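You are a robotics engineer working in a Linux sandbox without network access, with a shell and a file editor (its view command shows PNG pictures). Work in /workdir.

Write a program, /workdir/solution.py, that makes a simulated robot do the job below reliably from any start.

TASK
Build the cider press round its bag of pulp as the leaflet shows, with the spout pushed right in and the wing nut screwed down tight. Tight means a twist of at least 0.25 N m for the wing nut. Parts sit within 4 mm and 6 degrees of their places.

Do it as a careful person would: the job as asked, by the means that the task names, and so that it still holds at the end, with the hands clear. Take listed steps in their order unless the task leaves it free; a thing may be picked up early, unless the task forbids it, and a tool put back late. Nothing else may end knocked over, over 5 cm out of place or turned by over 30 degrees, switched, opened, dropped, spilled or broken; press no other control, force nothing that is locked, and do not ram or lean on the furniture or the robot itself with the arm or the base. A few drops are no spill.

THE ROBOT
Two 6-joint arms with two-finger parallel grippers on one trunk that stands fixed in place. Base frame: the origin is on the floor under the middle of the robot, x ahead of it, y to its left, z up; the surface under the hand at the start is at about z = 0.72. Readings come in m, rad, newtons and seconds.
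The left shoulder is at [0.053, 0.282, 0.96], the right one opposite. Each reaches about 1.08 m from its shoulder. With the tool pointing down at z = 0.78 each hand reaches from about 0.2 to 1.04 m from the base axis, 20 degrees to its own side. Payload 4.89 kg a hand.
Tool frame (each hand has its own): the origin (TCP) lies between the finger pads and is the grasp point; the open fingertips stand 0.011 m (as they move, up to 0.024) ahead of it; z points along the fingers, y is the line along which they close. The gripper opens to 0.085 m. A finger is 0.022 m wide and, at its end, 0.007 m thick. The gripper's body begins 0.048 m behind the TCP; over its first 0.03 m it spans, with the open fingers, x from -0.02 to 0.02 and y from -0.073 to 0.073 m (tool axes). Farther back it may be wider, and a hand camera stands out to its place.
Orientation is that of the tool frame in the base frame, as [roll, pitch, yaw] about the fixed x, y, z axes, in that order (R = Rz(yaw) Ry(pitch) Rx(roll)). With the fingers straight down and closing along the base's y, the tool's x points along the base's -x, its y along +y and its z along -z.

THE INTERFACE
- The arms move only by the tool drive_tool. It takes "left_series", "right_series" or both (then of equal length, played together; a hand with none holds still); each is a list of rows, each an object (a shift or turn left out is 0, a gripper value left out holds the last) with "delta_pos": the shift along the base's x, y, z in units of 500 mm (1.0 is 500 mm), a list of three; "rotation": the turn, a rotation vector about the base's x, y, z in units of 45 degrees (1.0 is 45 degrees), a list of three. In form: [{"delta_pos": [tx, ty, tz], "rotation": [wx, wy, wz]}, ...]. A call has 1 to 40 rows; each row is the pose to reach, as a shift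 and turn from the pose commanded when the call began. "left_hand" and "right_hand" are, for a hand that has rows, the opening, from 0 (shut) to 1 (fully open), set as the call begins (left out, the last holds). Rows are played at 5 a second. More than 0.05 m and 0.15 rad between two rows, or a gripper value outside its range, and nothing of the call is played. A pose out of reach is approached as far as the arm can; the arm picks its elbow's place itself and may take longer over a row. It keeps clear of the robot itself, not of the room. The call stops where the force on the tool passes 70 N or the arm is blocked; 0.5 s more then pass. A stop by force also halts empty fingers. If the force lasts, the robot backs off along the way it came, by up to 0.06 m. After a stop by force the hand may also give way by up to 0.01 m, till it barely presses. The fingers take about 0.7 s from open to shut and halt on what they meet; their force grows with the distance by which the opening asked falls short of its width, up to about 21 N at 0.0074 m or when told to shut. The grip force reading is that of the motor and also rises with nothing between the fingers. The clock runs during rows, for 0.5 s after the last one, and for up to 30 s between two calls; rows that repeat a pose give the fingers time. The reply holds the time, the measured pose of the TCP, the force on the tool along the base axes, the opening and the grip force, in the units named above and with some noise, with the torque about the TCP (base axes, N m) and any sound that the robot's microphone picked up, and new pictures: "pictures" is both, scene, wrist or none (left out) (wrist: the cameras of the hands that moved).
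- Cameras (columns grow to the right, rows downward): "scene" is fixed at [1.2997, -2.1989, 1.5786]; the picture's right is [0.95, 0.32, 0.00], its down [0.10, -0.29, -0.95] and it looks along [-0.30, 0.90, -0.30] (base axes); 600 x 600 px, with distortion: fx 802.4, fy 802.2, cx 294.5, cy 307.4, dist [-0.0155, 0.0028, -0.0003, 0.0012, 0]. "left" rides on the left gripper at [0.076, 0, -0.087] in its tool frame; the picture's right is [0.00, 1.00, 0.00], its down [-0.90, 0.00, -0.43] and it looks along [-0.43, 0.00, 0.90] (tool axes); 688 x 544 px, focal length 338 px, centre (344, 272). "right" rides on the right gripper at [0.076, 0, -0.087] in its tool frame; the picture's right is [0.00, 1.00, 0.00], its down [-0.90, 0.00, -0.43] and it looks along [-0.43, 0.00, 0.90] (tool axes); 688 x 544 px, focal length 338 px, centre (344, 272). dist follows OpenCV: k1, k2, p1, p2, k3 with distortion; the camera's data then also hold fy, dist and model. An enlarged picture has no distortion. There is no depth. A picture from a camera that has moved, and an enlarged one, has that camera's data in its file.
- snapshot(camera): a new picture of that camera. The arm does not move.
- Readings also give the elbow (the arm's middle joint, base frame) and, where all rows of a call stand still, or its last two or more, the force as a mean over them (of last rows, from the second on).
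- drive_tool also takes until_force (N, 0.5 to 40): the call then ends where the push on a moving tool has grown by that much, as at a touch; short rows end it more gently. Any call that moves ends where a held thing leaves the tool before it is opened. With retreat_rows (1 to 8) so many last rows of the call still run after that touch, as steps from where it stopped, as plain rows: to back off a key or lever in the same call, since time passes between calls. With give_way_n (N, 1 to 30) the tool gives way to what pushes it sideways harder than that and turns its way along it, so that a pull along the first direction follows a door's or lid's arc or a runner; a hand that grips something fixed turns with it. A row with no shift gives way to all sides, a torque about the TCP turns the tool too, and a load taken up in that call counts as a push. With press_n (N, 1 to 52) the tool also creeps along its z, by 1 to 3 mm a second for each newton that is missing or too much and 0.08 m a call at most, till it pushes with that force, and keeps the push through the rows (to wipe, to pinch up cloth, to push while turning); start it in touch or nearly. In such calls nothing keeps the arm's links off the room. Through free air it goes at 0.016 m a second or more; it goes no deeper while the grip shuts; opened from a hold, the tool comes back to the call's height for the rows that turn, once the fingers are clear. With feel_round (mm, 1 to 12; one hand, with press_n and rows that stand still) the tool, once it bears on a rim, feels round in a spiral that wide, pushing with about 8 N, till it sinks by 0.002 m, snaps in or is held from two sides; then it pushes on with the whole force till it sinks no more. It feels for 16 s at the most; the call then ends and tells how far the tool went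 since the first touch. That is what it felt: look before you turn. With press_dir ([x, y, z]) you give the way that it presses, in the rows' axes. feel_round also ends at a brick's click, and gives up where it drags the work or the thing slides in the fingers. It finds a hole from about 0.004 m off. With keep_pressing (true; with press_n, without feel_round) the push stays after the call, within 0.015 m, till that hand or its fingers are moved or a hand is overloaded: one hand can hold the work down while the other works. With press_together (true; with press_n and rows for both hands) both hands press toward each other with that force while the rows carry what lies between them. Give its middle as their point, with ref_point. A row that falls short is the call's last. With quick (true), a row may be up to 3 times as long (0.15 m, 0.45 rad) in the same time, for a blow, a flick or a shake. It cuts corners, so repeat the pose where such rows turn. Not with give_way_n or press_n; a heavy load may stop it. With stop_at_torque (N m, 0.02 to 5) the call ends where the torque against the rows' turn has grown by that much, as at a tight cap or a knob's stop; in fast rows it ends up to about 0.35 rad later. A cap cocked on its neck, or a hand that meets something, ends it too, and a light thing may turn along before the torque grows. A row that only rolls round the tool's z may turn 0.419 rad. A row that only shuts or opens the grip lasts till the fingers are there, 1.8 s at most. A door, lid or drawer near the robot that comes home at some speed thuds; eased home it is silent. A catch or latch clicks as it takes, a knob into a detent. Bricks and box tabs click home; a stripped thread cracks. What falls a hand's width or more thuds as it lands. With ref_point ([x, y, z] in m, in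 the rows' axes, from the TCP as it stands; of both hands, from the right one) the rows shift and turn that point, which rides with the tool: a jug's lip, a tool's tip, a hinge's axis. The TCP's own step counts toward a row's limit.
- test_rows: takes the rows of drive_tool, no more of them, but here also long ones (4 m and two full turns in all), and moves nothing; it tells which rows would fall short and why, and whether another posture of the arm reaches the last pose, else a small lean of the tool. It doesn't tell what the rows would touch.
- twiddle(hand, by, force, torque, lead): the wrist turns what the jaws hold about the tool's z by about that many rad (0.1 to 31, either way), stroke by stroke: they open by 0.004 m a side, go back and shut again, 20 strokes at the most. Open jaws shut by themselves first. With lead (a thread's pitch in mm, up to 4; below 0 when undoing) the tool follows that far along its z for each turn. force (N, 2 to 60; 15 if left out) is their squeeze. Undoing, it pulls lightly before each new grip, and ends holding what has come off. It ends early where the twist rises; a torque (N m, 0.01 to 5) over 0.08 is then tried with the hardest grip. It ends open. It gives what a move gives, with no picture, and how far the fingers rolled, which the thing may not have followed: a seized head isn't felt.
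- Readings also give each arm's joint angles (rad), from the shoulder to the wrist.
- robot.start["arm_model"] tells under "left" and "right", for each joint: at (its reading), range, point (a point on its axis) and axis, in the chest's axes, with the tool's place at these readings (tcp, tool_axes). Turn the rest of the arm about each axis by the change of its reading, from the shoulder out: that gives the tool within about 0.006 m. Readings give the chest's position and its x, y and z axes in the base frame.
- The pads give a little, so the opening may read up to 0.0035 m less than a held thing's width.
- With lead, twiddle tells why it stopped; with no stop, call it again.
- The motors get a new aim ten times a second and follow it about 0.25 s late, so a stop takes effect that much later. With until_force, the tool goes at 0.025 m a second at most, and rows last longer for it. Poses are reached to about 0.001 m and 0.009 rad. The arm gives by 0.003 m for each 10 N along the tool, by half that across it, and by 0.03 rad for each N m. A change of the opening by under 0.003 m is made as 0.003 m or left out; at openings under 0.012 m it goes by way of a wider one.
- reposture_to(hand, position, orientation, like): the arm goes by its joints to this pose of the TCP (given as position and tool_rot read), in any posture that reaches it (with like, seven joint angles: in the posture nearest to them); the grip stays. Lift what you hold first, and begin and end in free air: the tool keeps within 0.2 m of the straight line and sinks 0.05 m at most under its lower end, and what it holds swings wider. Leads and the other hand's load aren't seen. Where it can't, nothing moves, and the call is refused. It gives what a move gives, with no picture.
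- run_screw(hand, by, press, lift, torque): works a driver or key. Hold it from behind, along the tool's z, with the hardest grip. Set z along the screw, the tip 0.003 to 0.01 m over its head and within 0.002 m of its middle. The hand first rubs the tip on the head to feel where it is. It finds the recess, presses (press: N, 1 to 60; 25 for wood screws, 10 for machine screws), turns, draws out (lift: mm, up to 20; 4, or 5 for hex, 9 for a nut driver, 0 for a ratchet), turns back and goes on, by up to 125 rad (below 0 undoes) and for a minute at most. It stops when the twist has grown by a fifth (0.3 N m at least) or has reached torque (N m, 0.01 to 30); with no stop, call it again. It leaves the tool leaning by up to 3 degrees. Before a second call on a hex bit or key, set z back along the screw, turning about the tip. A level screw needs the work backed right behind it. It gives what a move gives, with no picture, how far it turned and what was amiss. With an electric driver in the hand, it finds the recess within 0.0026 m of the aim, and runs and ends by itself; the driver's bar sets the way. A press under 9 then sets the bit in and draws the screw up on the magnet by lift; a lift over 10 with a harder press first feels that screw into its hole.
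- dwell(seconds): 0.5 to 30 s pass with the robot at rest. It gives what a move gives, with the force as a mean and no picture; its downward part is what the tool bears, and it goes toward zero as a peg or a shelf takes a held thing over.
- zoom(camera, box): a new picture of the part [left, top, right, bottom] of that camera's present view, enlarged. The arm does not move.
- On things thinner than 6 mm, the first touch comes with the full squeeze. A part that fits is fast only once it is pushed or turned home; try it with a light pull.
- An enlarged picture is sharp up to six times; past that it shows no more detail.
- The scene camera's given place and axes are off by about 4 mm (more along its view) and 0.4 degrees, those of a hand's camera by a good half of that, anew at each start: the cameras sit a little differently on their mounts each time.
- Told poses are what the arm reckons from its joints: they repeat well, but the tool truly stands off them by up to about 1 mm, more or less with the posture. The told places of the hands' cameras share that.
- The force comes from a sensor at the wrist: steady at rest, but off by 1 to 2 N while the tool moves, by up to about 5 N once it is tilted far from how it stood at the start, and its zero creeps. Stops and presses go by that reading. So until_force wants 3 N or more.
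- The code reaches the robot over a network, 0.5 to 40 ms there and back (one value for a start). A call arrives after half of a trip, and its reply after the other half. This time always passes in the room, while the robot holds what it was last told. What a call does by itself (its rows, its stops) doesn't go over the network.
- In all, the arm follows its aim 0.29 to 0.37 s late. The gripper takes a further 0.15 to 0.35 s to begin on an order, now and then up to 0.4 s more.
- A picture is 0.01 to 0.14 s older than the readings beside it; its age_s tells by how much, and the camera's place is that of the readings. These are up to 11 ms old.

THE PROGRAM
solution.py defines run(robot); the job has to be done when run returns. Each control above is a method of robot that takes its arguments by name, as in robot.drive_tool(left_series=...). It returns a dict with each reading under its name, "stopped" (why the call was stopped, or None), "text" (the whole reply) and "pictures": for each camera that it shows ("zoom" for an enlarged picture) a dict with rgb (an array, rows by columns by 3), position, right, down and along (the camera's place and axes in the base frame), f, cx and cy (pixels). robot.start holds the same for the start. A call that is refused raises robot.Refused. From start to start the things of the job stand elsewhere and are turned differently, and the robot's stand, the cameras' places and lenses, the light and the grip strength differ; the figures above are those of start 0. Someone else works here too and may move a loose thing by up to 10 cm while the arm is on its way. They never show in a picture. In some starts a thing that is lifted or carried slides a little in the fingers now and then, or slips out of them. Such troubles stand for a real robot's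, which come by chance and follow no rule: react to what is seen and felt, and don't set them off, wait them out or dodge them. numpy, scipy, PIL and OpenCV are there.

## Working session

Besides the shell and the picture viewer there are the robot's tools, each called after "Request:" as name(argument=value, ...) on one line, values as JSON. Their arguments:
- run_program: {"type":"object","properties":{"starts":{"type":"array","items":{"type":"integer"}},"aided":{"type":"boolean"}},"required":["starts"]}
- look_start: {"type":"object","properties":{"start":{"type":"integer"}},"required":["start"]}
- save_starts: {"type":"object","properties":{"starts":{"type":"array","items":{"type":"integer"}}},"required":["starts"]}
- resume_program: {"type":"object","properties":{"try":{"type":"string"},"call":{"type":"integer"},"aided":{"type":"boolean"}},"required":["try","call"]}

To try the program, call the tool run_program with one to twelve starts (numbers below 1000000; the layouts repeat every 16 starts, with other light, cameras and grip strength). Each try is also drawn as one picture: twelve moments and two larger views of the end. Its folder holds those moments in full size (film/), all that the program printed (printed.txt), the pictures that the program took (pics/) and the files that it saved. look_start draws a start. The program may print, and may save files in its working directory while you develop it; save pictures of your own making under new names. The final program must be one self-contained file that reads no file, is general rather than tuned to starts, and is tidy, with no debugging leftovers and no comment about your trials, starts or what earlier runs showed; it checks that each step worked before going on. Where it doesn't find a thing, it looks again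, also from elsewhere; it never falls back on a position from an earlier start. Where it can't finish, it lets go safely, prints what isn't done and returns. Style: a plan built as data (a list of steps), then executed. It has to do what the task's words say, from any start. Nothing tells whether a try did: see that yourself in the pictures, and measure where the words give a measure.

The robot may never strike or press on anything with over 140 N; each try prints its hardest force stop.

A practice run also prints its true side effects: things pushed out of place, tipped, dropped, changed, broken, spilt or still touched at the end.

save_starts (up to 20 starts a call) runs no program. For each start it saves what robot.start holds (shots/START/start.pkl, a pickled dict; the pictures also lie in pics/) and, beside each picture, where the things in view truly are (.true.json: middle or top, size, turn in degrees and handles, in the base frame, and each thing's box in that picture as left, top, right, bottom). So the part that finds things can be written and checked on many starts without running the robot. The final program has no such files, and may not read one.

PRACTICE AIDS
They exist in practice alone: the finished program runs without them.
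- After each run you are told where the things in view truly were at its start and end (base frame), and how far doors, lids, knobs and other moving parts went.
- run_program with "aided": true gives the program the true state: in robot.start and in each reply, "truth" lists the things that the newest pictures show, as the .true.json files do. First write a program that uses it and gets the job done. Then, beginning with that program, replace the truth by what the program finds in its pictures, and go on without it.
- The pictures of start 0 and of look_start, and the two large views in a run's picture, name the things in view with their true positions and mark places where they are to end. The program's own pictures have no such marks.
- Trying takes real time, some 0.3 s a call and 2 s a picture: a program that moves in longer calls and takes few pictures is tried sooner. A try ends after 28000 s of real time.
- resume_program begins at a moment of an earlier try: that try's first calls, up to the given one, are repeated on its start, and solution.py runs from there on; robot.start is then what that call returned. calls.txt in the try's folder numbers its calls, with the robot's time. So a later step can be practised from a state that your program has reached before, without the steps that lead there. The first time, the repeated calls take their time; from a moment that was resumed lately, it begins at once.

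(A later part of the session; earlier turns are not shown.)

```bash
cd /workdir && ls && ls dev src && wc -l src/*.py && cat dev/build.py && cat dev/r2.py
```

```text
dev
pics
runs
shots
solution.py
src
start0
dev:
a1.py
a2.py
a3.py
a4.py
bak
base0.py
build.py
c1.py
c2.py
c3.py
c4.py
c5.py
c6.py
c7.py
d1.py
d1a.py
d2.py
d3.py
devtop.py
e1.py
e2.py
e3.py
e4.py
e5.py
ed.py
f1.py
f2.py
f3.py
fuzz.py
fuzz2.py
fz.sh
g1.py
g2.py
g3.py
gl.py
h1.py
h2.py
h3.py
k1.py
l1.py
l2.py
lay.py
leaf.pkl
lf.py
lf2.py
lw.py
meas.py
mg.py
mont.py
o1.py
o2.py
o3.py
off.py
offjob.py
p1.py
p2.py
p3.py
p4.py
p5.py
pan0.pkl
pos.pkl
prof.pkl
q1.py
r1.py
r2.py
resume.py
s1.py
s1a.py
s2.py
s2a.py
s3.py
s4.py
s5.py
s6.py
show.py
st.py
starts
sum.py
t1.py
t2.py
t3.py
t4.py
t5.py
v1.pkl
v1.py
v1_0.pkl
v1_1.pkl
v1b.py
v2.py
v3.py
v4.py
x1.py
x2.py
x3.py

src:
10_geometry.py
20_shapes.py
30_vision.py
40_hand.py
45_kinds.py
50_bench.py
60_handling.py
65_fallen.py
70_job.py
    90 src/10_geometry.py
   197 src/20_shapes.py
   236 src/30_vision.py
   223 src/40_hand.py
   185 src/45_kinds.py
   302 src/50_bench.py
   193 src/60_handling.py
   408 src/65_fallen.py
   404 src/70_job.py
  2238 total
import sys,glob,re
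parts=[open(f).read() for f in sorted(glob.glob('/workdir/src/*.py'))]
mode=sys.argv[1] if len(sys.argv)>1 else 'dev'
if mode=='final':
    text=''.join(l for l in ''.join(parts).splitlines(True) if not l.rstrip().endswith('#DEV'))
else:
    text=parts[0]+open('/workdir/dev/devtop.py').read()+''.join(parts[1:])
    for f in sys.argv[2:]: text+='\n\n'+open(f).read()
open('/workdir/solution.py','w').write(text)
compile(text,'solution.py','exec'); print(len(text.splitlines()),'lines')
import resource
RESUME = None
def save_state(job, index):
    def th(t): return None if t is None else (t.kind.name, t.pose)
    d = dict(index=index, call=CALLS[0], table=job.table, ground=job.ground, things=[th(t) for t in job.things], built=[th(t) for t in job.built],
             hands=[{k: (th(v) if k == 'load' else v) for k, v in h.__dict__.items() if k not in ('robot', 'reading')} for h in job.hands],
             rest={k: v for k, v in job.__dict__.items() if k not in ('robot', 'hands', 'things', 'built', 'table', 'ground', 'fallen')})
    pickle.dump(d, open('states.pkl', 'ab'))
    print(index, CALLS[0], PLAN[index].aim if index < len(PLAN) else 'end', file=open('steps.txt', 'a'))
def load_state(robot, run, index):
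    f = open(f'/workdir/runs/{run}/states.pkl', 'rb')
    while True:
        d = pickle.load(f)
        if d['index'] == index: break
    s = int(run.split('start')[1]); now = robot.start
    robot.__dict__['start'] = pickle.load(open(f'/workdir/dev/starts/{s}.pkl', 'rb'))
    job = Job(robot); kinds = {k.name: k for k in globals().values() if isinstance(k, Kind)}
    def th(t): return None if t is None else Thing(kinds[t[0]], t[1])
    job.table, job.ground, job.things, job.built = d['table'], d['ground'], [th(t) for t in d['things']], [th(t) for t in d['built']]
    job.__dict__.update(d['rest']); job.old = 'last_seen' not in d['rest']
    for h, v in zip(job.hands, d['hands']):
        h.__dict__.update(v); h.load = th(v['load']); h.reading = now
    CALLS[0] = d['call']
    return job
def begin(robot):
    robot = Counted(robot)
    if RESUME:
        job = load_state(robot, *RESUME)
        return job, RESUME[1] + (job.old and RESUME[1] > 5)
    os.makedirs('/workdir/dev/starts', exist_ok=True)
    pickle.dump(dict(robot.start), open('/workdir/dev/starts/%s.pkl' % os.getcwd().split('start')[-1], 'wb'))
    return Job(robot), 0
def run(robot):
    import traceback
    job, first = begin(robot)
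    try:
        for index, step in list(enumerate(PLAN))[first:]:
            save_state(job, index); log('==', step.aim, resource.getrusage(0).ru_maxrss // 1000)
            if not succeeds(job, step):
                log('FAILED', step.aim); print('FAILED', step.aim)
                succeeds(job, Step('let go safely', Job.withdraw))
                return
        log('ALL DONE'); print('ALL DONE')
    except Exception:
        log('CRASH', traceback.format_exc()); print('CRASH')
```

```bash
cd /workdir && python dev/build.py dev dev/r2.py && cat src/70_job.py
```

```text
2328 lines
# ---------------------------------------------------------------------------------------------
# The steps of the leaflet
# ---------------------------------------------------------------------------------------------

SPOUT_SEAT = shift(SOCKET_MOUTH + SPOUT_LENGTH / 2 - SOCKET_DEPTH, 0, SPOUT_FLOOR) @ turn(z=np.pi)
SPOUT_RUN = SOCKET_DEPTH + 0.006
STAVE_TOPS = POCKET_FLOOR + STAVE_LENGTH
HOOP_SEAT = shift(z=STAVE_TOPS - 0.015) @ turn(z=np.pi / 2)
BASKET = [Thing(THE_SPOUT, SPOUT_SEAT)] + [Thing(A_STAVE, pocket(number)) for number in range(POCKET_COUNT)]
# Shifts and turns of the pan that keep it near its place, the smallest first.
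PAN_SLIDES = sorted((way for way in grid(span(0.04, 0.02), span(0.04, 0.02), [0], [0], [0], span(0.45, 0.15))
                     if norm(way[:2]) < 0.045), key=lambda way: norm(way * (1, 1, 1, 1, 1, 0.08)))
# How fingers can stand against the rim: their angle round it from across the socket, and their lean out and aside.
BRACES = sorted(product((0.0, 0.2, -0.2, 0.4, -0.4), (0.1, 0.35, 0.6), (0.0, 0.3, -0.3)),
                key=lambda brace: abs(np.array(brace)) @ (0.8, 0.1, 0.1))
NUT_TWIST, MOST_STROKES = 0.38, 20
NUT_START = shift(z=SPINDLE_HEIGHT - 0.0047)


class Job(Rescuer):
    def find_pan(self):
        self.survey(THE_PAN)

    def calibrate_camera(self, side):
        self.calibrate(next(hand for hand in self.hands if hand.side == side))

    def find_parts(self):
        self.count_staves()
        if len(self.known(A_STAVE)) != POCKET_COUNT:
            raise Setback(f'only {len(self.known(A_STAVE))} staves were found')
        self.survey(*LOOSE_PARTS)
        places = [thing.pose[:3, 3] for thing in self.things]
        places += list(apply(self.known(THE_LEAFLET)[0].pose, grid([0.03], [-0.2, 0.2], [0.0])))
        self.ground = cv2.convexHull(np.float32(places)[:, :2].copy())

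    # The spout

    def spout_tools(self, grip):
        return [self.pan.pose @ shift(out) @ SPOUT_SEAT @ grip for out in (SPOUT_RUN, 0.008)]

    def backstop(self, pusher, tools):
        """How the other hand's shut fingers can best stand against the pan while this one pushes."""
        hand, choices = self.other(pusher), []
        bodies = np.vstack([pusher.body(tool) for tool in (*tools, shift(z=HOVER) @ tools[0])])
        outward = shift(*self.pan.pose[:3, 0] * -0.01)
        for (angle, lean_out, lean_aside), yaw in product(BRACES, (0, np.pi)):
            tool = (self.pan.pose @ turn(z=np.pi + angle) @ shift(RIM_RADIUS + 0.0015, 0, RIM_HEIGHT - 0.013)
                    @ turn(lean_aside) @ turn(y=lean_out) @ shift(0.011) @ turn(z=yaw) @ DOWN @ shift(z=-fingertip(0)))
            rating = self.rating(hand, [outward @ tool], 0.0, 0.08)
            if rating > 0:
                rating = min(rating, (self.apart(hand.body(tool), bodies) - ARM_SPACING) / 0.03)
            choices.append(Choice(rating * (1 - abs(angle)), hand, None, tool))
            if best_of(choices).rating > 1 - abs(angle):
                break
        return best_of(choices)

    def suits_spout(self, hand, grip):
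        tools = self.spout_tools(grip)
        rating = self.rating(hand, tools, SPOUT_WIDTH + 0.012, 0.08, self.known(THE_SPOUT))
        lying = (self.pan.pose @ shift(SPOUT_RUN) @ SPOUT_SEAT)[:3, 3] + self.pan.pose[:3, 0] * 0.021
        if self.gaps(lying[None], 0.013, self.known(THE_SPOUT))[0] < 0.004:
            return -1
        return min(rating, self.backstop(hand, tools).rating) if rating > 0 else rating

    def access(self, pan):
        """Above 0 where, with the pan at that pose, the spout can be put in and the parts near by taken up."""
        trial, moved = copy(self), Thing(THE_PAN, pan)
        trial.things = [moved if thing is self.pan else thing for thing in self.things]
        rating = max(trial.suits_spout(hand, grip) for grip in THE_SPOUT.grips for hand in self.hands)
        for part in (thing for thing in self.things if thing.kind in LOOSE_PARTS):
            if rating > 0 and norm(part.pose[:2, 3] - pan[:2, 3]) < 0.3:
                trial.things, trial.built = [moved, part], [] if part.kind is THE_SPOUT else BASKET
                rating = min(rating, max(0.01, trial.choose(part, anywhere).rating))
        return rating

    def make_room(self):
        """If things are too close to the pan, slide it a little way by its socket."""
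        start = self.pan.pose
        choices = [Choice(self.access(start) + 0.4, None, None, start)]
        for way in twist(PAN_SLIDES):
            if best_of(choices).rating > 0.6:
                break
            bulk = moved_balls(start @ way, THE_PAN.columns)
            if self.gaps(bulk[:, :3] * (1, 1, 0), bulk[:, 3:], [self.pan]).min() > 0.002:
                pick = best_of(Choice(self.rating(hand, [start @ grip, start @ way @ grip], THE_PAN.opening, HOVER,
                                                  [self.pan]), hand, grip, way)
                               for hand in self.hands for grip in THE_PAN.grips if hand.load is None)
                if pick.rating > 0:
                    choices.append(pick._replace(rating=min(pick.rating + 0.4, self.access(start @ way))))
        rating, hand, grip, way = best_of(choices)
        if rating <= 0:
            raise Setback('there is no room in front of the socket')
        if hand is not None:
            log('NOTE room', rating, hand.side, six(way))  #DEV
            self.slide_pan(hand, grip, way)

    def slide_pan(self, hand, grip, way):
        self.view_pan(hand)
        self.travel(hand, self.pan.pose @ grip @ shift(z=-0.045), THE_PAN.opening)
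        if hand.touch(self.pan.pose @ grip, 6, 0.004):
            raise Setback('the fingers met something on their way to the socket')
        hand.rest(0.0)
        hand.play(hand.way(hand.aim, self.pan.pose @ way @ grip, 0.002, 0.015), until_force=30)
        log('slid', hand.force, hand.width)  #DEV
        self.pan.pose = shift(*(hand.tool @ inv(grip))[:2, 3], self.table) @ turn(z=heading(hand.tool @ inv(grip)))
        hand.rest(THE_PAN.opening)
        hand.move(shift(z=HOVER) @ hand.aim)
        self.view_pan(hand)

    def brace_pan(self, pusher, grip):
        """Bring one hand near the socket, and stand the other against the pan from the opposite side."""
        self.view_pan(self.other(pusher))
        tools = self.spout_tools(grip)
        stop, outward = self.backstop(pusher, tools), shift(*self.pan.pose[:3, 0] * -0.01)
        log('backstop', stop.rating, six(stop.pose @ inv(DOWN), self.pan.pose))  #DEV
        moves = [(pusher, shift(z=0.03) @ tools[0], None if pusher.load else THE_SPOUT.opening),
                 (stop.hand, shift(z=0.04) @ outward @ stop.pose, 0.0)]
        inner, outer = sorted(moves, key=lambda move: move[1][0, 3])
        self.travel(*inner)
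        self.travel(*outer, alone=False)
        if stop.hand.touch(outward @ stop.pose, 5, 0.004):
            raise Setback('the fingers met something beside the pan')
        stop.hand.touch(inv(outward) @ stop.pose, 4, 0.001)
        log('backstop at', six(stop.hand.tool, stop.pose), stop.hand.force)  #DEV

    def measure_socket(self, hand, doubt):
        """Bring the pan's place up to date from its socket alone; returns the picture."""
        picture = hand.look(apply(self.pan.pose, dots(0.035, RIM_HEIGHT) + (0.145, 0, 0)))
        slides = self.pan.pose @ twist(grid(span(doubt, 0.0005), span(0.003, 0.0005), *[[0]] * 4))
        pose = picture.fit(SOCKET, picture.best(SOCKET, slides, 0.0005),
                           [0.001, 0.002, 1e-5, 1e-5, 1e-5, 1e-3], (0.001, 0.0006), noise=0.0005)
        log('socket', picture.support(SOCKET, pose), six(pose, self.pan.pose))  #DEV
        mark(picture, SOCKET, pose, 'socket')  #DEV
        if picture.support(SOCKET, pose) > 0.5:
            self.pan.pose = pose
        return picture

    def start_spout(self, hand):
        """Bring the spout's end into the mouth of the socket."""
        for aside, up in NUDGES:
            self.measure_load(hand)
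            hand.move(self.spout_tools(inv(hand.load.pose))[0])
            self.measure_load(hand)
            self.measure_socket(hand, 0.002)
            start, end = (self.pan.pose @ shift(out, aside, up) @ SPOUT_SEAT @ inv(hand.load.pose)
                          for out in (SPOUT_RUN, SOCKET_DEPTH - 0.007))
            hand.move(start)
            hand.touch(end, 8, 0.001)
            log('start', six(hand.tool, end), hand.force)  #DEV
            if norm(hand.tool[:3, 3] - end[:3, 3]) < 0.004:
                return
            hand.move(start, step=0.01)
        raise Setback('the spout does not enter its socket')

    def push_spout(self, hand, force):
        """Push the spout home and let go."""
        inward = -self.pan.pose[:3, 0]
        left = (self.pan.pose @ SPOUT_SEAT - hand.tool @ hand.load.pose)[:3, 3] @ inward
        hand.touch(shift(*inward * (left + 0.03)) @ hand.aim, force, 0.001)
        log('pushed', six(hand.tool @ hand.load.pose, self.pan.pose @ SPOUT_SEAT), hand.force @ self.pan.pose[:3, :3], hand.reading['stopped'])  #DEV
        self.let_go(hand)

    def spout_in_socket(self, hand):
        """The spout's pose in the pan's frame as seen by a hand above the socket, or None if it is not there."""
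        picture = self.measure_socket(hand, 0.015)
        slides = self.pan.pose @ SPOUT_SEAT @ twist(grid(span(0.024, 0.0005), *[[0]] * 5))
        pose = picture.fit(SPOUT_END, picture.best(SPOUT_END, slides, 0.0005), [0.01, 0.002, 1e-5, 1e-5, 1e-5, 0.02],
                           (0.001, 0.0006))
        log('spout', six(pose, self.pan.pose @ SPOUT_SEAT), picture.support(SPOUT_END, pose, 0.0006))  #DEV
        mark(picture, SPOUT_END, pose, 'spout in')  #DEV
        return inv(self.pan.pose) @ pose if picture.support(SPOUT_END, pose, 0.0006) > 0.4 else None

    def spout_choices(self):
        return [Choice(self.suits_spout(hand, grip), hand, grip, None)
                for grip in THE_SPOUT.grips for hand in self.hands]

    def fit_spout(self):
        pose = None
        if self.missing(THE_SPOUT) and norm(self.last_seen - (self.pan.pose @ SPOUT_SEAT)[:3, 3]) < 0.06:
            _, hand, grip, _ = best_of(self.spout_choices())
            self.travel(hand, shift(z=HOVER) @ self.pan.pose @ SPOUT_SEAT @ grip, THE_SPOUT.opening)
            pose = self.spout_in_socket(hand)
        if pose is None:
            if self.missing(THE_SPOUT):
                self.find_again(THE_SPOUT)
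            self.make_room()
            needed = 0.6 * best_of(self.spout_choices()).rating
            hand = self.fetch(THE_SPOUT, lambda hand, grip: self.suits_spout(hand, grip) - needed)
            grip = inv(hand.gripped)
        self.brace_pan(hand, grip)
        if pose is None:
            self.start_spout(hand)
        for force, play in ((26, 0.0015), (34, 0.002), (40, 0.003)):
            if hand.load is None:
                self.grasp(hand, Thing(THE_SPOUT, self.pan.pose @ pose), grip)
            self.push_spout(hand, force)
            pose = self.spout_in_socket(hand)
            if pose is None:
                break
            if (inv(SPOUT_SEAT) @ pose)[0, 3] > -play:
                self.built.append(Thing(THE_SPOUT, SPOUT_SEAT))
                other, outward = self.other(hand), shift(*self.pan.pose[:3, 0] * -0.015)
                other.move(outward @ other.aim, shift(z=0.08) @ outward @ other.aim)
                return
        raise Setback('the spout is not right in its socket')

    def measure_pan_afresh(self):
        self.view_pan(self.nearest_hand(self.pan.pose[:3, 3]))

    # Parts that go in from above

    def build_in(self, kind, seat, clear, mouth, which=None):
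        """Fetch a part, set it on its seat from above and see that it sits there."""
        def placing(hand, grip):
            return self.best_turn(hand, kind, self.pan.pose @ seat, grip, kind.width + 0.012, clear)

        def suits(hand, grip):
            return placing(hand, grip).rating

        if self.missing(kind) and self.sits(self.nearest_hand(self.pan.pose[:3, 3]), kind, seat):
            return
        if kind is THE_PLATE and self.known(kind):    # Once it is held, it hides the pan from its hand's camera.
            self.view_pan(self.choose(self.known(kind)[0], suits).hand)
        hand = self.fetch(kind, suits, which)
        seat = inv(self.pan.pose) @ placing(hand, inv(hand.load.pose)).pose
        self.put_in(hand, seat, clear, mouth)
        self.let_go(hand, max(HOVER, mouth))
        if not self.sits(hand, kind, seat):
            raise Setback(f'the {kind.name} is not in its place')

    def sits(self, hand, kind, seat):
        """Whether the hand's camera shows a part in that seat; if so, it counts as built in."""
        place = self.pan.pose @ seat
        picture = hand.look(apply(place, np.vstack([kind.shape.outline[:, :3], dots(0.02, kind.height)])))
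        pose = picture.best(kind.outer, nearby(place, 0.006, 0.001), 0.001)
        if kind.marks is not None:
            pose = picture.best(kind.marks, turned_copies(pose, 0.02, np.pi / 2), 0.001)
        pose = picture.fit(kind.shape, pose, [0.01, 0.01, 0.002, 1e-4, 1e-4, 0.1])
        log('confirm', kind.name, picture.support(kind.outer, pose, 0.0006), six(pose, place))  #DEV
        mark(picture, kind.shape, pose, 'set ' + kind.name)  #DEV
        error = difference(pose, place)
        if (picture.support(kind.outer, pose, 0.0006) < 0.6 or norm(error[:3]) > 0.004
                or kind is THE_HOOP and abs(error[5]) > 0.09):
            return False
        self.built.append(Thing(kind, inv(self.pan.pose) @ pose if kind is THE_NUT else seat))
        return True

    def stave_for(self, number):
        """The stave for this pocket, such that all that are left can be reached with their pockets."""
        staves = self.known(A_STAVE)
        bases = [hand.base[:2] for hand in self.hands]
        to_staves = cdist(bases, [stave.pose[:2, 3] for stave in staves])
        to_pockets = cdist(bases, [(self.pan.pose @ pocket(k))[:2, 3] for k in range(number, POCKET_COUNT)])
        reach = np.maximum(to_pockets[:, :, None], to_staves[:, None, :] - 0.03).min(0)
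        return staves[linear_sum_assignment(np.exp(30 * reach[:len(staves)]))[1][0]]

    def set_stave(self, number):
        self.build_in(A_STAVE, pocket(number), STAVE_LENGTH + 0.015, RIM_HEIGHT - POCKET_FLOOR,
                      lambda: self.stave_for(number))

    def set_hoop(self):
        self.build_in(THE_HOOP, HOOP_SEAT, 0.04, 0.018)

    def stack_height(self):
        return BAG_HEIGHT + sum(thing.kind.height for thing in self.built
                                if thing.kind in (THE_PLATE, THE_BLOCK, THE_WASHER))

    def slip_on_spindle(self, kind):
        height = self.stack_height()
        self.build_in(kind, shift(z=height), SPINDLE_HEIGHT - height + 0.015, SPINDLE_HEIGHT - height)

    # The wing nut

    def wound_back(self, hand, pose, grip, turns):
        """Of the nut's turns about its axis, the one from which the wrist has a good stroke."""
        options = [pose @ turn(z=angle) for angle in turns]
        reached = [option for option in options if hand.ease(option @ grip, shift(z=0.04) @ option @ grip) > 0]
        return min(reached, key=lambda option: abs(hand.roll(option @ grip) - np.pi / 2), default=None)

    def suits_nut(self, hand, grip):
        start = self.wound_back(hand, self.pan.pose @ NUT_START, grip, ANY_TURN)
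        if start is None or grip[2, 2] > -0.999:
            return -1
        return self.rating(hand, [start @ grip, start @ turn(z=-np.pi) @ grip], THE_NUT.opening, 0.04)

    def stroke(self, hand):
        """Turn the nut clockwise by a half turn, bearing lightly on it; returns whether it has come tight."""
        start, grip = hand.aim @ hand.load.pose, inv(hand.load.pose)
        near = start[2, 3] - self.table < self.stack_height() + 0.003
        angles = np.arange(0, hand.roll(hand.aim) + np.pi / 2, 0.06 if near else 0.13)
        stopped = hand.play([start @ turn(z=-angle) @ grip for angle in angles], press_n=5, stop_at_torque=0.22)
        log('stroke', six(hand.tool @ hand.load.pose, self.pan.pose), hand.force, hand.moment, hand.width, stopped)  #DEV
        while stopped and hand.roll(hand.aim) > -2.6:
            hand.play([hand.aim @ hand.load.pose @ turn(z=-0.03) @ grip] * 3)
            log('fine', six(hand.tool @ hand.load.pose, self.pan.pose), hand.force, hand.moment, hand.width)  #DEV
            if hand.moment[2] > NUT_TWIST:
                return True
        return False

    def on_spindle(self, hand):
        x, y, z = (inv(self.pan.pose) @ hand.tool @ hand.load.pose)[:3, 3]
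        return np.hypot(x, y) < 0.01 and z < NUT_START[2, 3] + 0.002

    def leave_nut(self, hand):
        """Let go of the nut on the spindle; returns its pose in the pan's frame."""
        pose = inv(self.pan.pose) @ self.let_go(hand, 0.04).pose
        return shift(z=pose[2, 3]) @ turn(z=heading(pose))

    def start_nut(self):
        if self.built[-1].kind is THE_NUT or (self.missing(THE_NUT) and self.sits(
                self.nearest_hand(self.pan.pose[:3, 3]), THE_NUT, NUT_START)):
            return
        hand = self.fetch(THE_NUT, self.suits_nut)
        top = self.wound_back(hand, self.pan.pose @ NUT_START, inv(hand.load.pose), ANY_TURN)
        self.put_in(hand, inv(self.pan.pose) @ top, 0.025, 0.005, 0.003)
        self.stroke(hand)
        if not self.sits(hand, THE_NUT, self.leave_nut(hand)):
            raise Setback('the wing nut is not on the spindle')

    def tighten_nut(self):
        nut, grip = self.built[-1], THE_NUT.grips[0]
        hand = min(self.hands, key=lambda hand: norm(hand.aim[:2, 3] - self.pan.pose[:2, 3]))
        for _ in range(MOST_STROKES):
            pose = self.wound_back(hand, self.pan.pose @ nut.pose, grip, THE_NUT.turns)
            self.travel(hand, shift(z=0.04) @ pose @ grip, THE_NUT.width + 0.014)
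            picture = hand.look(apply(pose, dots(0.045, NUT_HEIGHT)))
            seen = picture.fit(NUT, picture.best(WINGS, turned_copies(pose, 0.03, np.pi / 2), 0.001),
                               [0.002, 0.002, 0.002, 1e-4, 1e-4, 0.1])
            log('nut', picture.support(NUT, seen), six(seen, pose), six(seen, self.pan.pose))  #DEV
            mark(picture, NUT, seen, 'nut')  #DEV
            if picture.support(NUT, seen) < 0.4:
                raise Setback('the wing nut is not where it was left')
            self.grasp(hand, Thing(THE_NUT, self.wound_back(hand, seen, grip, THE_NUT.turns)), grip)
            tight = self.stroke(hand)
            nut.pose = self.leave_nut(hand)
            if tight:
                if nut.pose[2, 3] > self.stack_height() + 0.004:
                    raise Setback('the wing nut binds above the washer')
                return
        raise Setback('the wing nut does not come tight')

    def recover(self):
        """After a setback, lift the hands off whatever they touch, and look at the pan again."""
        for hand in self.hands:
            if hand.load is not None and not hand.holds():
                hand.load, self.last_seen = None, hand.tool[:3, 3]
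            elif hand.load is not None and hand.load.kind is THE_NUT and self.on_spindle(hand):
                self.built = [thing for thing in self.built if thing.kind is not THE_NUT]
                self.built.append(Thing(THE_NUT, self.leave_nut(hand)))
            hand.move(hand.raised(hand.aim, min(hand.aim[2, 3] + 0.04, self.table + 0.4)), step=0.02)
            if hand.load is not None and hand.load.kind.shape.solid:
                self.set_up(hand)
        if self.known(THE_PAN):
            self.measure_pan_afresh()

    def withdraw(self):
        """Set down what the hands still hold, and take them clear."""
        for hand in self.hands:
            if hand.load is not None and hand.holds():
                self.put_on_table(hand, self.free_pose(hand))
        self.park()


Step = namedtuple('Step', 'aim action arguments', defaults=[()])

PLAN = [
    Step('find the leaflet', Job.find_leaflet),
    Step('find the pan', Job.find_pan),
    *(Step(f'calibrate the {side} camera', Job.calibrate_camera, (side,)) for side in ('right', 'left')),
    Step('find the parts', Job.find_parts),
    Step('push the spout into its socket', Job.fit_spout),
    Step('see where the pan now stands', Job.measure_pan_afresh),
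    *(Step(f'stand stave {number + 1} in its pocket', Job.set_stave, (number,)) for number in range(POCKET_COUNT)),
    Step('put the hoop over the staves', Job.set_hoop),
    *(Step(f'slip the {kind.name} on the spindle', Job.slip_on_spindle, (kind,))
      for kind in (THE_PLATE, THE_BLOCK, THE_WASHER)),
    Step('start the wing nut on the spindle', Job.start_nut),
    Step('screw the wing nut down tight', Job.tighten_nut),
    Step('take the hands clear', Job.park),
]
ATTEMPTS = 8


def succeeds(job, step):
    for attempt in range(ATTEMPTS):
        try:
            if attempt:
                job.recover()
            step.action(job, *step.arguments)
            return True
        except Exception as setback:    # Whatever it was, the hands must not be left as they are.
            print(f'Setback while trying to {step.aim}: {setback}.')
            log('SETBACK', setback, '' if isinstance(setback, Setback) else 'CRASH ' + traceback.format_exc())  #DEV
    return False


def run(robot):
    job = Job(robot)
    for index, step in enumerate(PLAN):
        if not succeeds(job, step):
            succeeds(job, Step('let go safely', Job.withdraw))
            print('Not done:', '; '.join(step.aim for step in PLAN[index:]) + '.')
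            return
    print('The press is built, and its wing nut is tight.')
```

Request:
run_program(starts=[70,83])

```text
start 70: the program ran to its end; ended at 1186 s after 554 calls; force stops 0; side effects: none; picture: runs/042_start70/film.png
truly, at the start (base frame, m): press pan middle [0.565, -0.145, 0.84], turned 90.0 degrees; oak stave middle [0.557, -0.486, 0.79], turned -177.0 degrees; oak stave middle [0.554, -0.428, 0.79], turned -177.0 degrees; oak stave middle [0.55, -0.37, 0.79], turned -177.0 degrees; oak stave middle [0.547, -0.312, 0.79], turned -177.0 degrees; oak stave middle [0.499, -0.46, 0.79], turned -177.0 degrees; oak stave middle [0.496, -0.402, 0.79], turned -177.0 degrees; oak stave middle [0.493, -0.344, 0.79], turned -177.0 degrees; oak stave middle [0.526, 0.052, 0.79], turned -159.0 degrees; oak stave middle [0.505, 0.106, 0.79], turned -159.0 degrees; oak stave middle [0.484, 0.16, 0.79], turned -159.0 degrees; oak stave middle [0.463, 0.214, 0.79], turned -159.0 degrees; oak stave middle [0.464, 0.059, 0.79], turned -159.0 degrees; oak stave middle [0.443, 0.113, 0.79], turned -159.0 degrees; oak stave middle [0.422, 0.167, 0.79], turned -159.0 degrees; basket hoop middle [0.715, -0.527, 0.741], turned 23.0 degrees
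truly, at the end (base frame, m): press pan middle [0.558, -0.146, 0.84], turned 90.0 degrees; oak stave middle [0.472, -0.129, 0.834], turned -13.0 degrees; oak stave middle [0.472, -0.162, 0.834], turned 12.0 degrees; oak stave middle [0.486, -0.192, 0.834], turned 38.0 degrees; oak stave middle [0.512, -0.213, 0.834], turned -116.0 degrees; oak stave middle [0.545, -0.22, 0.834], turned 90.0 degrees; oak stave middle [0.577, -0.213, 0.834], turned 116.0 degrees; oak stave middle [0.604, -0.192, 0.834], turned -39.0 degrees; oak stave middle [0.618, -0.129, 0.834], turned 13.0 degrees; oak stave middle [0.604, -0.099, 0.834], turned -142.0 degrees; oak stave middle [0.513, -0.078, 0.834], turned -64.0 degrees; oak stave middle [0.487, -0.098, 0.834], turned -39.0 degrees; oak stave middle [0.546, -0.071, 0.834], turned -90.0 degrees; oak stave middle [0.578, -0.078, 0.834], turned -116.0 degrees; oak stave middle [0.618, -0.163, 0.834], turned 167.0 degrees; basket hoop middle [0.545, -0.144, 0.903], turned 90.0 degrees
Setback while trying to push the spout into its socket: the spout slipped from the right hand.
Setback while trying to slip the block on the spindle: the block slipped from the right hand.
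ALL DONE

start 83: the program ran to its end; ended at 1540 s after 656 calls; force stops 0; side effects: none; picture: runs/042_start83/film.png
truly, at the start (base frame, m): press pan middle [0.526, -0.144, 0.84], turned -89.0 degrees; oak stave middle [0.506, -0.505, 0.79], turned 166.0 degrees; oak stave middle [0.52, -0.448, 0.79], turned 166.0 degrees; oak stave middle [0.534, -0.392, 0.79], turned 166.0 degrees; oak stave middle [0.548, -0.336, 0.79], turned 166.0 degrees; oak stave middle [0.459, -0.463, 0.79], turned 166.0 degrees; oak stave middle [0.473, -0.407, 0.79], turned 166.0 degrees; oak stave middle [0.487, -0.35, 0.79], turned 166.0 degrees; oak stave middle [0.454, 0.091, 0.79], turned 154.0 degrees; oak stave middle [0.479, 0.144, 0.79], turned 154.0 degrees; oak stave middle [0.504, 0.196, 0.79], turned 154.0 degrees; oak stave middle [0.529, 0.248, 0.79], turned 154.0 degrees; oak stave middle [0.416, 0.142, 0.79], turned 154.0 degrees; oak stave middle [0.441, 0.194, 0.79], turned 154.0 degrees; oak stave middle [0.466, 0.246, 0.79], turned 154.0 degrees; basket hoop middle [0.705, -0.544, 0.741], turned 17.0 degrees
truly, at the end (base frame, m): press pan middle [0.532, -0.145, 0.84], turned -89.0 degrees; oak stave middle [0.472, -0.162, 0.834], turned 14.0 degrees; oak stave middle [0.487, -0.192, 0.834], turned -141.0 degrees; oak stave middle [0.514, -0.213, 0.834], turned 65.0 degrees; oak stave middle [0.546, -0.219, 0.834], turned 91.0 degrees; oak stave middle [0.578, -0.212, 0.834], turned -64.0 degrees; oak stave middle [0.604, -0.19, 0.834], turned 142.0 degrees; oak stave middle [0.618, -0.16, 0.834], turned -12.0 degrees; oak stave middle [0.576, -0.076, 0.834], turned 65.0 degrees; oak stave middle [0.618, -0.127,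 0.834], turned 14.0 degrees; oak stave middle [0.544, -0.07, 0.834], turned 91.0 degrees; oak stave middle [0.511, -0.077, 0.834], turned 117.0 degrees; oak stave middle [0.603, -0.097, 0.834], turned -141.0 degrees; oak stave middle [0.486, -0.099, 0.834], turned -38.0 degrees; oak stave middle [0.472, -0.129, 0.834], turned -12.0 degrees; basket hoop middle [0.544, -0.143, 0.903], turned -89.0 degrees
Setback while trying to push the spout into its socket: the spout slipped from the right hand.
ALL DONE
```

```bash
cd /workdir && ls runs | tail -5 && python dev/lf.py 042 && python dev/mg.py 042 | tail -30
```

```text
040_start68
040_start69
041_start67
042_start70
042_start83
042_start70 L 6 359.4, -550.7, -11.3] 0 0 0 0 0 0 0 0 0 0 0 mm
042_start83 L 3 372.0, -533.4, 17.6] 0 0 0 0 0 0 0 0 0 0 0 mm
close spout        thr 0.40 n   4 med 1.00 low: 0.97(042:83#62) 1.00(042:70#64) 1.00(042:70#78) | rejected 0 
close stave        thr 0.40 n  28 med 0.93 low: 0.80(042:83#426) 0.84(042:83#348) 0.84(042:83#363) | rejected 0 
close washer       thr 0.40 n   2 med 0.97 low: 0.95(042:70#391) 1.00(042:83#492) | rejected 0 
close wing nut     thr 0.40 n   2 med 0.93 low: 0.93(042:70#406) 0.93(042:83#508) | rejected 0 
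confirm block      thr 0.45 n   2 med 0.84 low: 0.82(042:83#489) 0.86(042:70#388) | rejected 1 0.05(042:70#369)
confirm hoop       thr 0.45 n   2 med 0.89 low: 0.88(042:70#338) 0.89(042:83#456) | rejected 0 
confirm plate      thr 0.45 n   2 med 0.77 low: 0.77(042:70#355) 0.77(042:83#473) | rejected 0 
confirm stave      thr 0.45 n  28 med 0.93 low: 0.86(042:70#120) 0.91(042:70#136) 0.91(042:70#308) | rejected 0 
confirm washer     thr 0.45 n   2 med 0.92 low: 0.90(042:70#404) 0.94(042:83#505) | rejected 0 
confirm wing nut   thr 0.45 n   2 med 0.89 low: 0.89(042:83#523) 0.90(042:70#421) | rejected 0 
fingers block      thr 0.00 n   2 med 0.81 low: 0.76(042:70#381) 0.85(042:83#482) | rejected 0 
fingers hoop       thr 0.00 n   2 med 0.23 low: 0.21(042:70#331) 0.25(042:83#449) | rejected 0 
fingers plate      thr 0.00 n   2 med 0.81 low: 0.79(042:83#467) 0.82(042:70#349) | rejected 0 
fingers spout      thr 0.00 n   4 med 0.73 low: 0.60(042:83#209) 0.64(042:83#211) 0.82(042:70#92) | rejected 0 
fingers stave      thr 0.00 n  28 med 0.75 low: 0.35(042:83#416) 0.39(042:83#292) 0.41(042:83#433) | rejected 0 
fingers washer     thr 0.00 n   2 med 0.86 low: 0.80(042:83#498) 0.93(042:70#397) | rejected 0 
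fingers wing nut   thr 0.00 n   2 med 0.75 low: 0.72(042:83#514) 0.78(042:70#412) | rejected 0 
leaflet            thr 0.60 n   2 med 0.72 low: 0.69(042:70#5) 0.75(042:83#5) | rejected 0 
nut                thr 0.40 n  24 med 0.77 low: 0.70(042:83#556) 0.72(042:83#526) 0.73(042:83#616) | rejected 0 
socket             thr 0.50 n   3 med 1.00 low: 1.00(042:70#93) 1.00(042:70#99) 1.00(042:83#218) | rejected 1 0.40(042:83#212)
spot block         thr 0.45 n   3 med 0.97 low: 0.95(042:70#372) 0.97(042:83#53) 1.00(042:70#52) | rejected 0 
spot hoop          thr 0.45 n   2 med 0.98 low: 0.97(042:83#51) 0.99(042:70#50) | rejected 0 
spot pan           thr 0.33 n   2 med 0.95 low: 0.94(042:70#8) 0.97(042:83#8) | rejected 0 
spot plate         thr 0.45 n   2 med 0.91 low: 0.83(042:83#59) 1.00(042:70#58) | rejected 0 
spot rack          thr 0.45 n   4 med 0.82 low: 0.51(042:83#34) 0.80(042:70#40) 0.85(042:83#41) | rejected 5 0.16(042:83#36) 0.12(042:83#35)
spot spout         thr 0.70 n   3 med 0.93 low: 0.93(042:70#54) 0.93(042:70#76) 0.93(042:83#55) | rejected 20 0.58(042:83#97) 0.43(042:83#91)
spot washer        thr 0.45 n   2 med 1.00 low: 1.00(042:70#62) 1.00(042:83#54) | rejected 1 0.09(042:70#53)
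spot wing nut      thr 0.45 n   2 med 0.71 low: 0.63(042:83#52) 0.79(042:70#51) | rejected 0 
spout              thr 0.40 n   2 med 1.00 low: 1.00(042:70#99) 1.00(042:83#218) | rejected 0 
view pan           thr 0.60 n   9 med 0.94 low: 0.93(042:70#104) 0.93(042:83#203) 0.93(042:70#85) | rejected 0 
```

View /workdir/runs/042_start83/film.png

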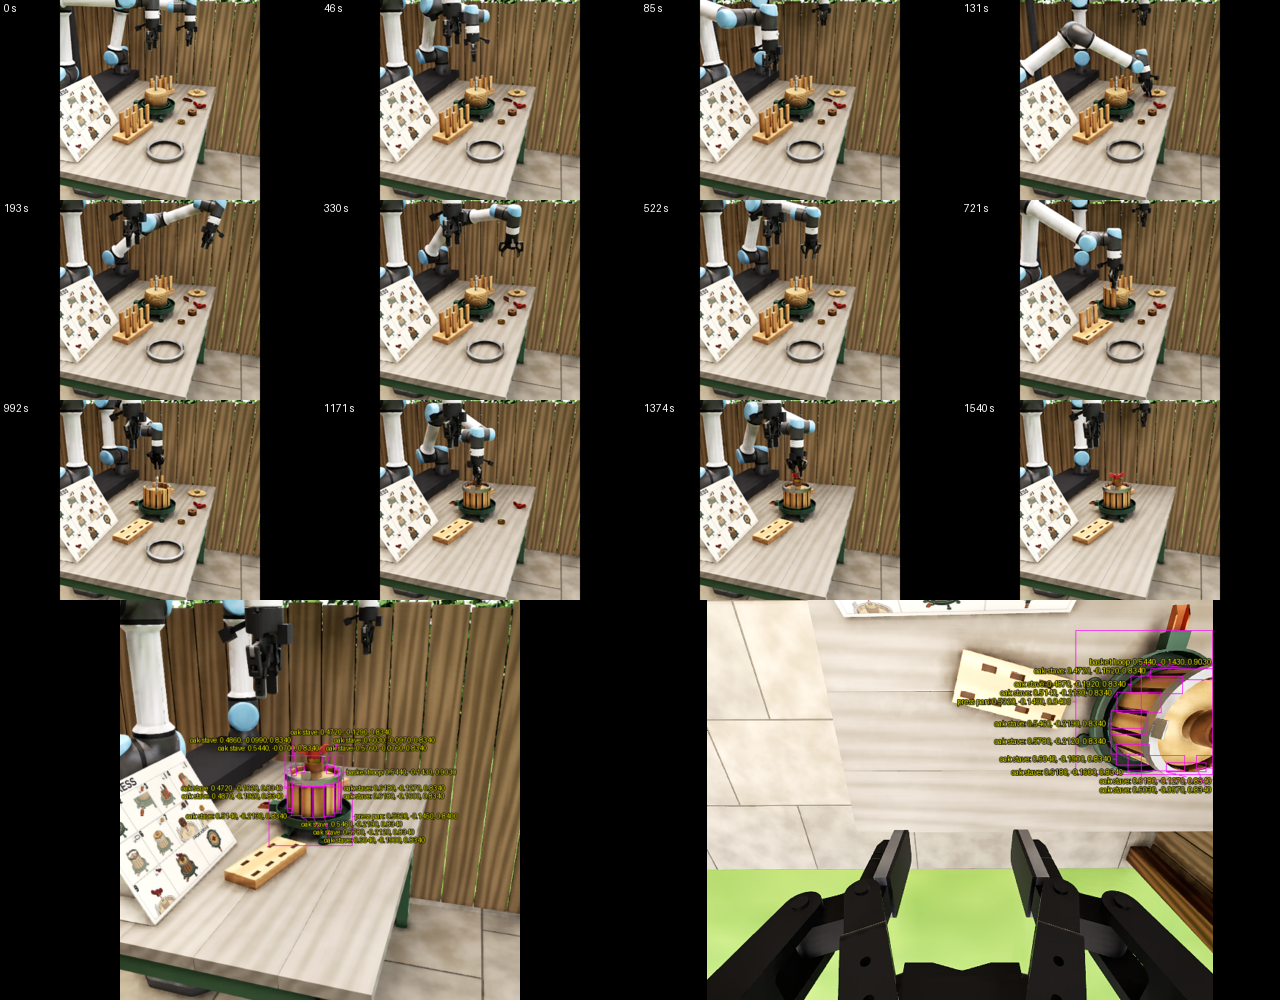

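```bash
cd /workdir && ls -la --time-style=full-iso runs/042_start70/log.txt runs/042_start83/log.txt runs/042_start70/calls.txt; awk '/== push the spout/,/== see where/' runs/042_start83/log.txt | cut -c1-170 | head -90
```

```text
-rw-r--r-- 1 agent agent 11884 1970-01-01 00:00:00.000000000 +0000 runs/042_start70/calls.txt
-rw-r--r-- 1 agent agent 17809 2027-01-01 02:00:15.488334682 +0000 runs/042_start70/log.txt
-rw-r--r-- 1 agent agent 20264 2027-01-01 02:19:39.312377219 +0000 runs/042_start83/log.txt
[59] == push the spout into its socket 364
[59] choice spout 0.347 right [-5.5, 0.0, 28.6, 0.0, 250.0, 0.0] [685.3, 126.9, 719.6, -0.0, -0.0, 2850.6]
[62] close spout 0.9659 [0.7, 1.1, 0.0, 0.0, -0.0, -5.2]
[68] SETBACK the spout slipped from the right hand 
[72] view pan right 0.95 [2.0, 0.4, 0.0, -0.0, 0.0, -3.0]
[75] spot spout right 0.5779 0.2955 1.0 0.2841 [676.5, 133.9, 719.6, 0.0, 0.0, 2305.1]
[76] spot spout right 0.4994 0.0 0.0 0.1364 [985.0, 36.9, 719.6, 0.0, 0.0, -2465.6]
[77] spot spout right 0.4823 0.0369 0.25 0.1477 [996.5, -701.9, 719.6, -0.0, -0.0, -622.2]
[81] spot spout left 0.5083 0.233 0.5 0.4091 [877.5, 450.8, 719.6, 0.0, 0.0, -2565.1]
[82] spot spout left 0.453 0.0767 0.375 0.2045 [1013.3, 385.7, 719.6, -0.0, -0.0, 273.3]
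[86] spot spout right 0.7043 0.3523 1.0 0.3523 [681.2, 129.7, 719.6, 0.0, -0.0, 2305.1]
[87] spot spout right 0.6061 0.2818 0.8 0.3409 [544.0, -479.6, 719.6, -0.0, 0.0, 2251.0]
[88] spot spout right 0.5253 0.2273 0.8 0.2955 [561.0, -406.2, 719.6, 0.0, 0.0, 2567.6]
[91] spot spout right 0.6803 0.4318 1.0 0.3182 [675.6, 127.8, 719.6, 0.0, 0.0, 2303.1]
[92] spot spout right 0.4886 0.1909 0.6 0.2955 [991.5, 216.3, 719.6, 0.0, -0.0, -2512.0]
[93] spot spout right 0.4111 0.0391 0.3125 0.1023 [1019.5, 235.6, 719.6, 0.0, -0.0, -2555.3]
[97] spot spout left 0.5808 0.5795 1.0 0.5114 [679.9, 126.6, 719.6, -0.0, 0.0, 2314.9]
[98] spot spout left 0.5783 0.1909 0.6 0.2727 [570.1, -373.6, 719.6, -0.0, 0.0, 1996.8]
[99] spot spout left 0.5691 0.2068 0.7 0.2841 [595.2, -428.9, 719.6, -0.0, 0.0, 1998.3]
[103] spot spout right 0.4904 0.1682 0.4 0.3636 [1037.6, -26.2, 719.6, 0.0, -0.0, -2256.9]
[104] spot spout right 0.4609 0.2182 0.6 0.3068 [857.9, 39.7, 719.6, 0.0, -0.0, 1574.9]
[105] spot spout right 0.4609 0.317 0.9 0.2955 [540.3, -308.7, 719.6, 0.0, -0.0, -1291.5]
[109] spot spout left 0.6022 0.0739 0.5 0.1136 [676.6, 128.2, 719.6, 0.0, -0.0, 2236.2]
[110] spot spout left 0.4848 0.2045 0.5 0.3977 [1015.7, 485.7, 719.6, 0.0, 0.0, 194.3]
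[111] spot spout left 0.4295 0.098 0.375 0.2159 [531.0, 288.9, 719.6, 0.0, -0.0, -398.6]
[119] cands 0.60/0.37 0.58/0.33 0.56/0.53 0.55/0.52 0.55/0.41 0.55/0.44 0.55/0.29 0.54/0.43 0.54/0.30 0.54/0.35 0.54/0.56 0.54/0.32
[128] NOTE fallen spout 0.3371 [0.5496, 0.2351, 0.7337] [0.8802, -0.4739, 0.027] [-0.4738, -0.8806, -0.0116]
[128] cands 
[137] cands 0.69/0.36 0.64/0.35 0.64/0.41 0.63/0.45 0.62/0.81 0.60/0.40 0.60/0.26 0.59/0.46 0.59/0.44 0.57/0.34 0.57/0.54 0.57/0.43
[146] NOTE fallen spout 0.9175 [0.6793, 0.1266, 0.7309] [0.7412, 0.6713, -0.0003] [-0.6713, 0.7411, -0.0067]
[146] cands 
[146] NOTE pick left 0.066 0.0 0.5239 1.0472 [0.0, 0.0125, 0.0112]
[153] NOTE rest 0.0 [560.0, 100.0, 719.6, -0.0, -0.0, -1570.8]
[166] cands 0.61/0.44 0.60/0.30 0.60/0.38 0.60/0.44 0.59/0.43 0.59/0.37 0.59/0.44 0.59/0.59 0.58/0.34 0.58/0.40 0.58/0.73 0.58/0.46
[175] NOTE fallen spout 0.4925 [0.5263, 0.2143, 0.7348] [0.3014, -0.0849, -0.9497] [-0.4447, -0.8936, -0.0612]
[175] cands 
[184] cands 0.68/0.63 0.67/0.67 0.60/0.33 0.59/0.38 0.57/0.48 0.57/0.47 0.56/0.32 0.55/0.40 0.55/0.30 0.55/0.39 0.55/0.47 0.54/0.41
[193] NOTE fallen spout 0.8978 [0.5643, 0.1005, 0.7265] [-0.0022, -0.0027, 1.0] [0.0086, -1.0, -0.0027]
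[193] cands 
[193] choice spout 0.3876 left [-5.5, 0.0, 28.6, 0.0, 250.0, 0.0] [564.3, 100.5, 719.6, 0.0, 0.0, -1562.2]
[196] close spout 1.0 [-0.0, -0.4, 0.0, 0.0, -0.0, -0.8]
[203] view pan right 0.925 [0.2, 0.0, 0.0, -0.0, 0.0, 0.3]
[203] backstop 1.0295 [-135.2, 5.6, 75.2, 532.1, -454.8, -3009.2]
[208] backstop at [3.8, 0.1, 1.0, 1.6, -4.4, 1.3] [2.5, -0.3, -0.5]
[209] fingers spout 0.6023 0.8295 [-0.0, 0.6, -0.1, 0.0, -4.0, -1.0] [-1.8, 0.6, -1.5, 0.1, -4.7, -0.2]
[211] fingers spout 0.6364 0.7614 [-0.6, 0.8, 0.6, 0.1, 9.2, -2.2] [-2.4, 0.8, -0.2, -0.0, 62.4, -2.4]
[212] socket 0.4 [1.5, -0.9, 0.0, -0.0, -0.0, 0.0]
[214] start [1.0, 0.4, 0.4, -5.4, 4.5, -9.0] [-4.2, -0.7, 0.6]
[215] pushed [10.4, 0.4, -1.9, 4.1, 14.4, 4.3] [1.6979, -0.1304, -2.4] stopped in row 34 (left hand): the force on the tool changed by as much as was asked; the commanded
[218] socket 1.0 [-7.6, -0.4, 0.0, 0.0, -0.0, 0.0]
[218] spout [-0.3, -0.3, -0.0, -0.0, -0.0, 5.3] 1.0
[219] == see where the pan now stands 1037
```

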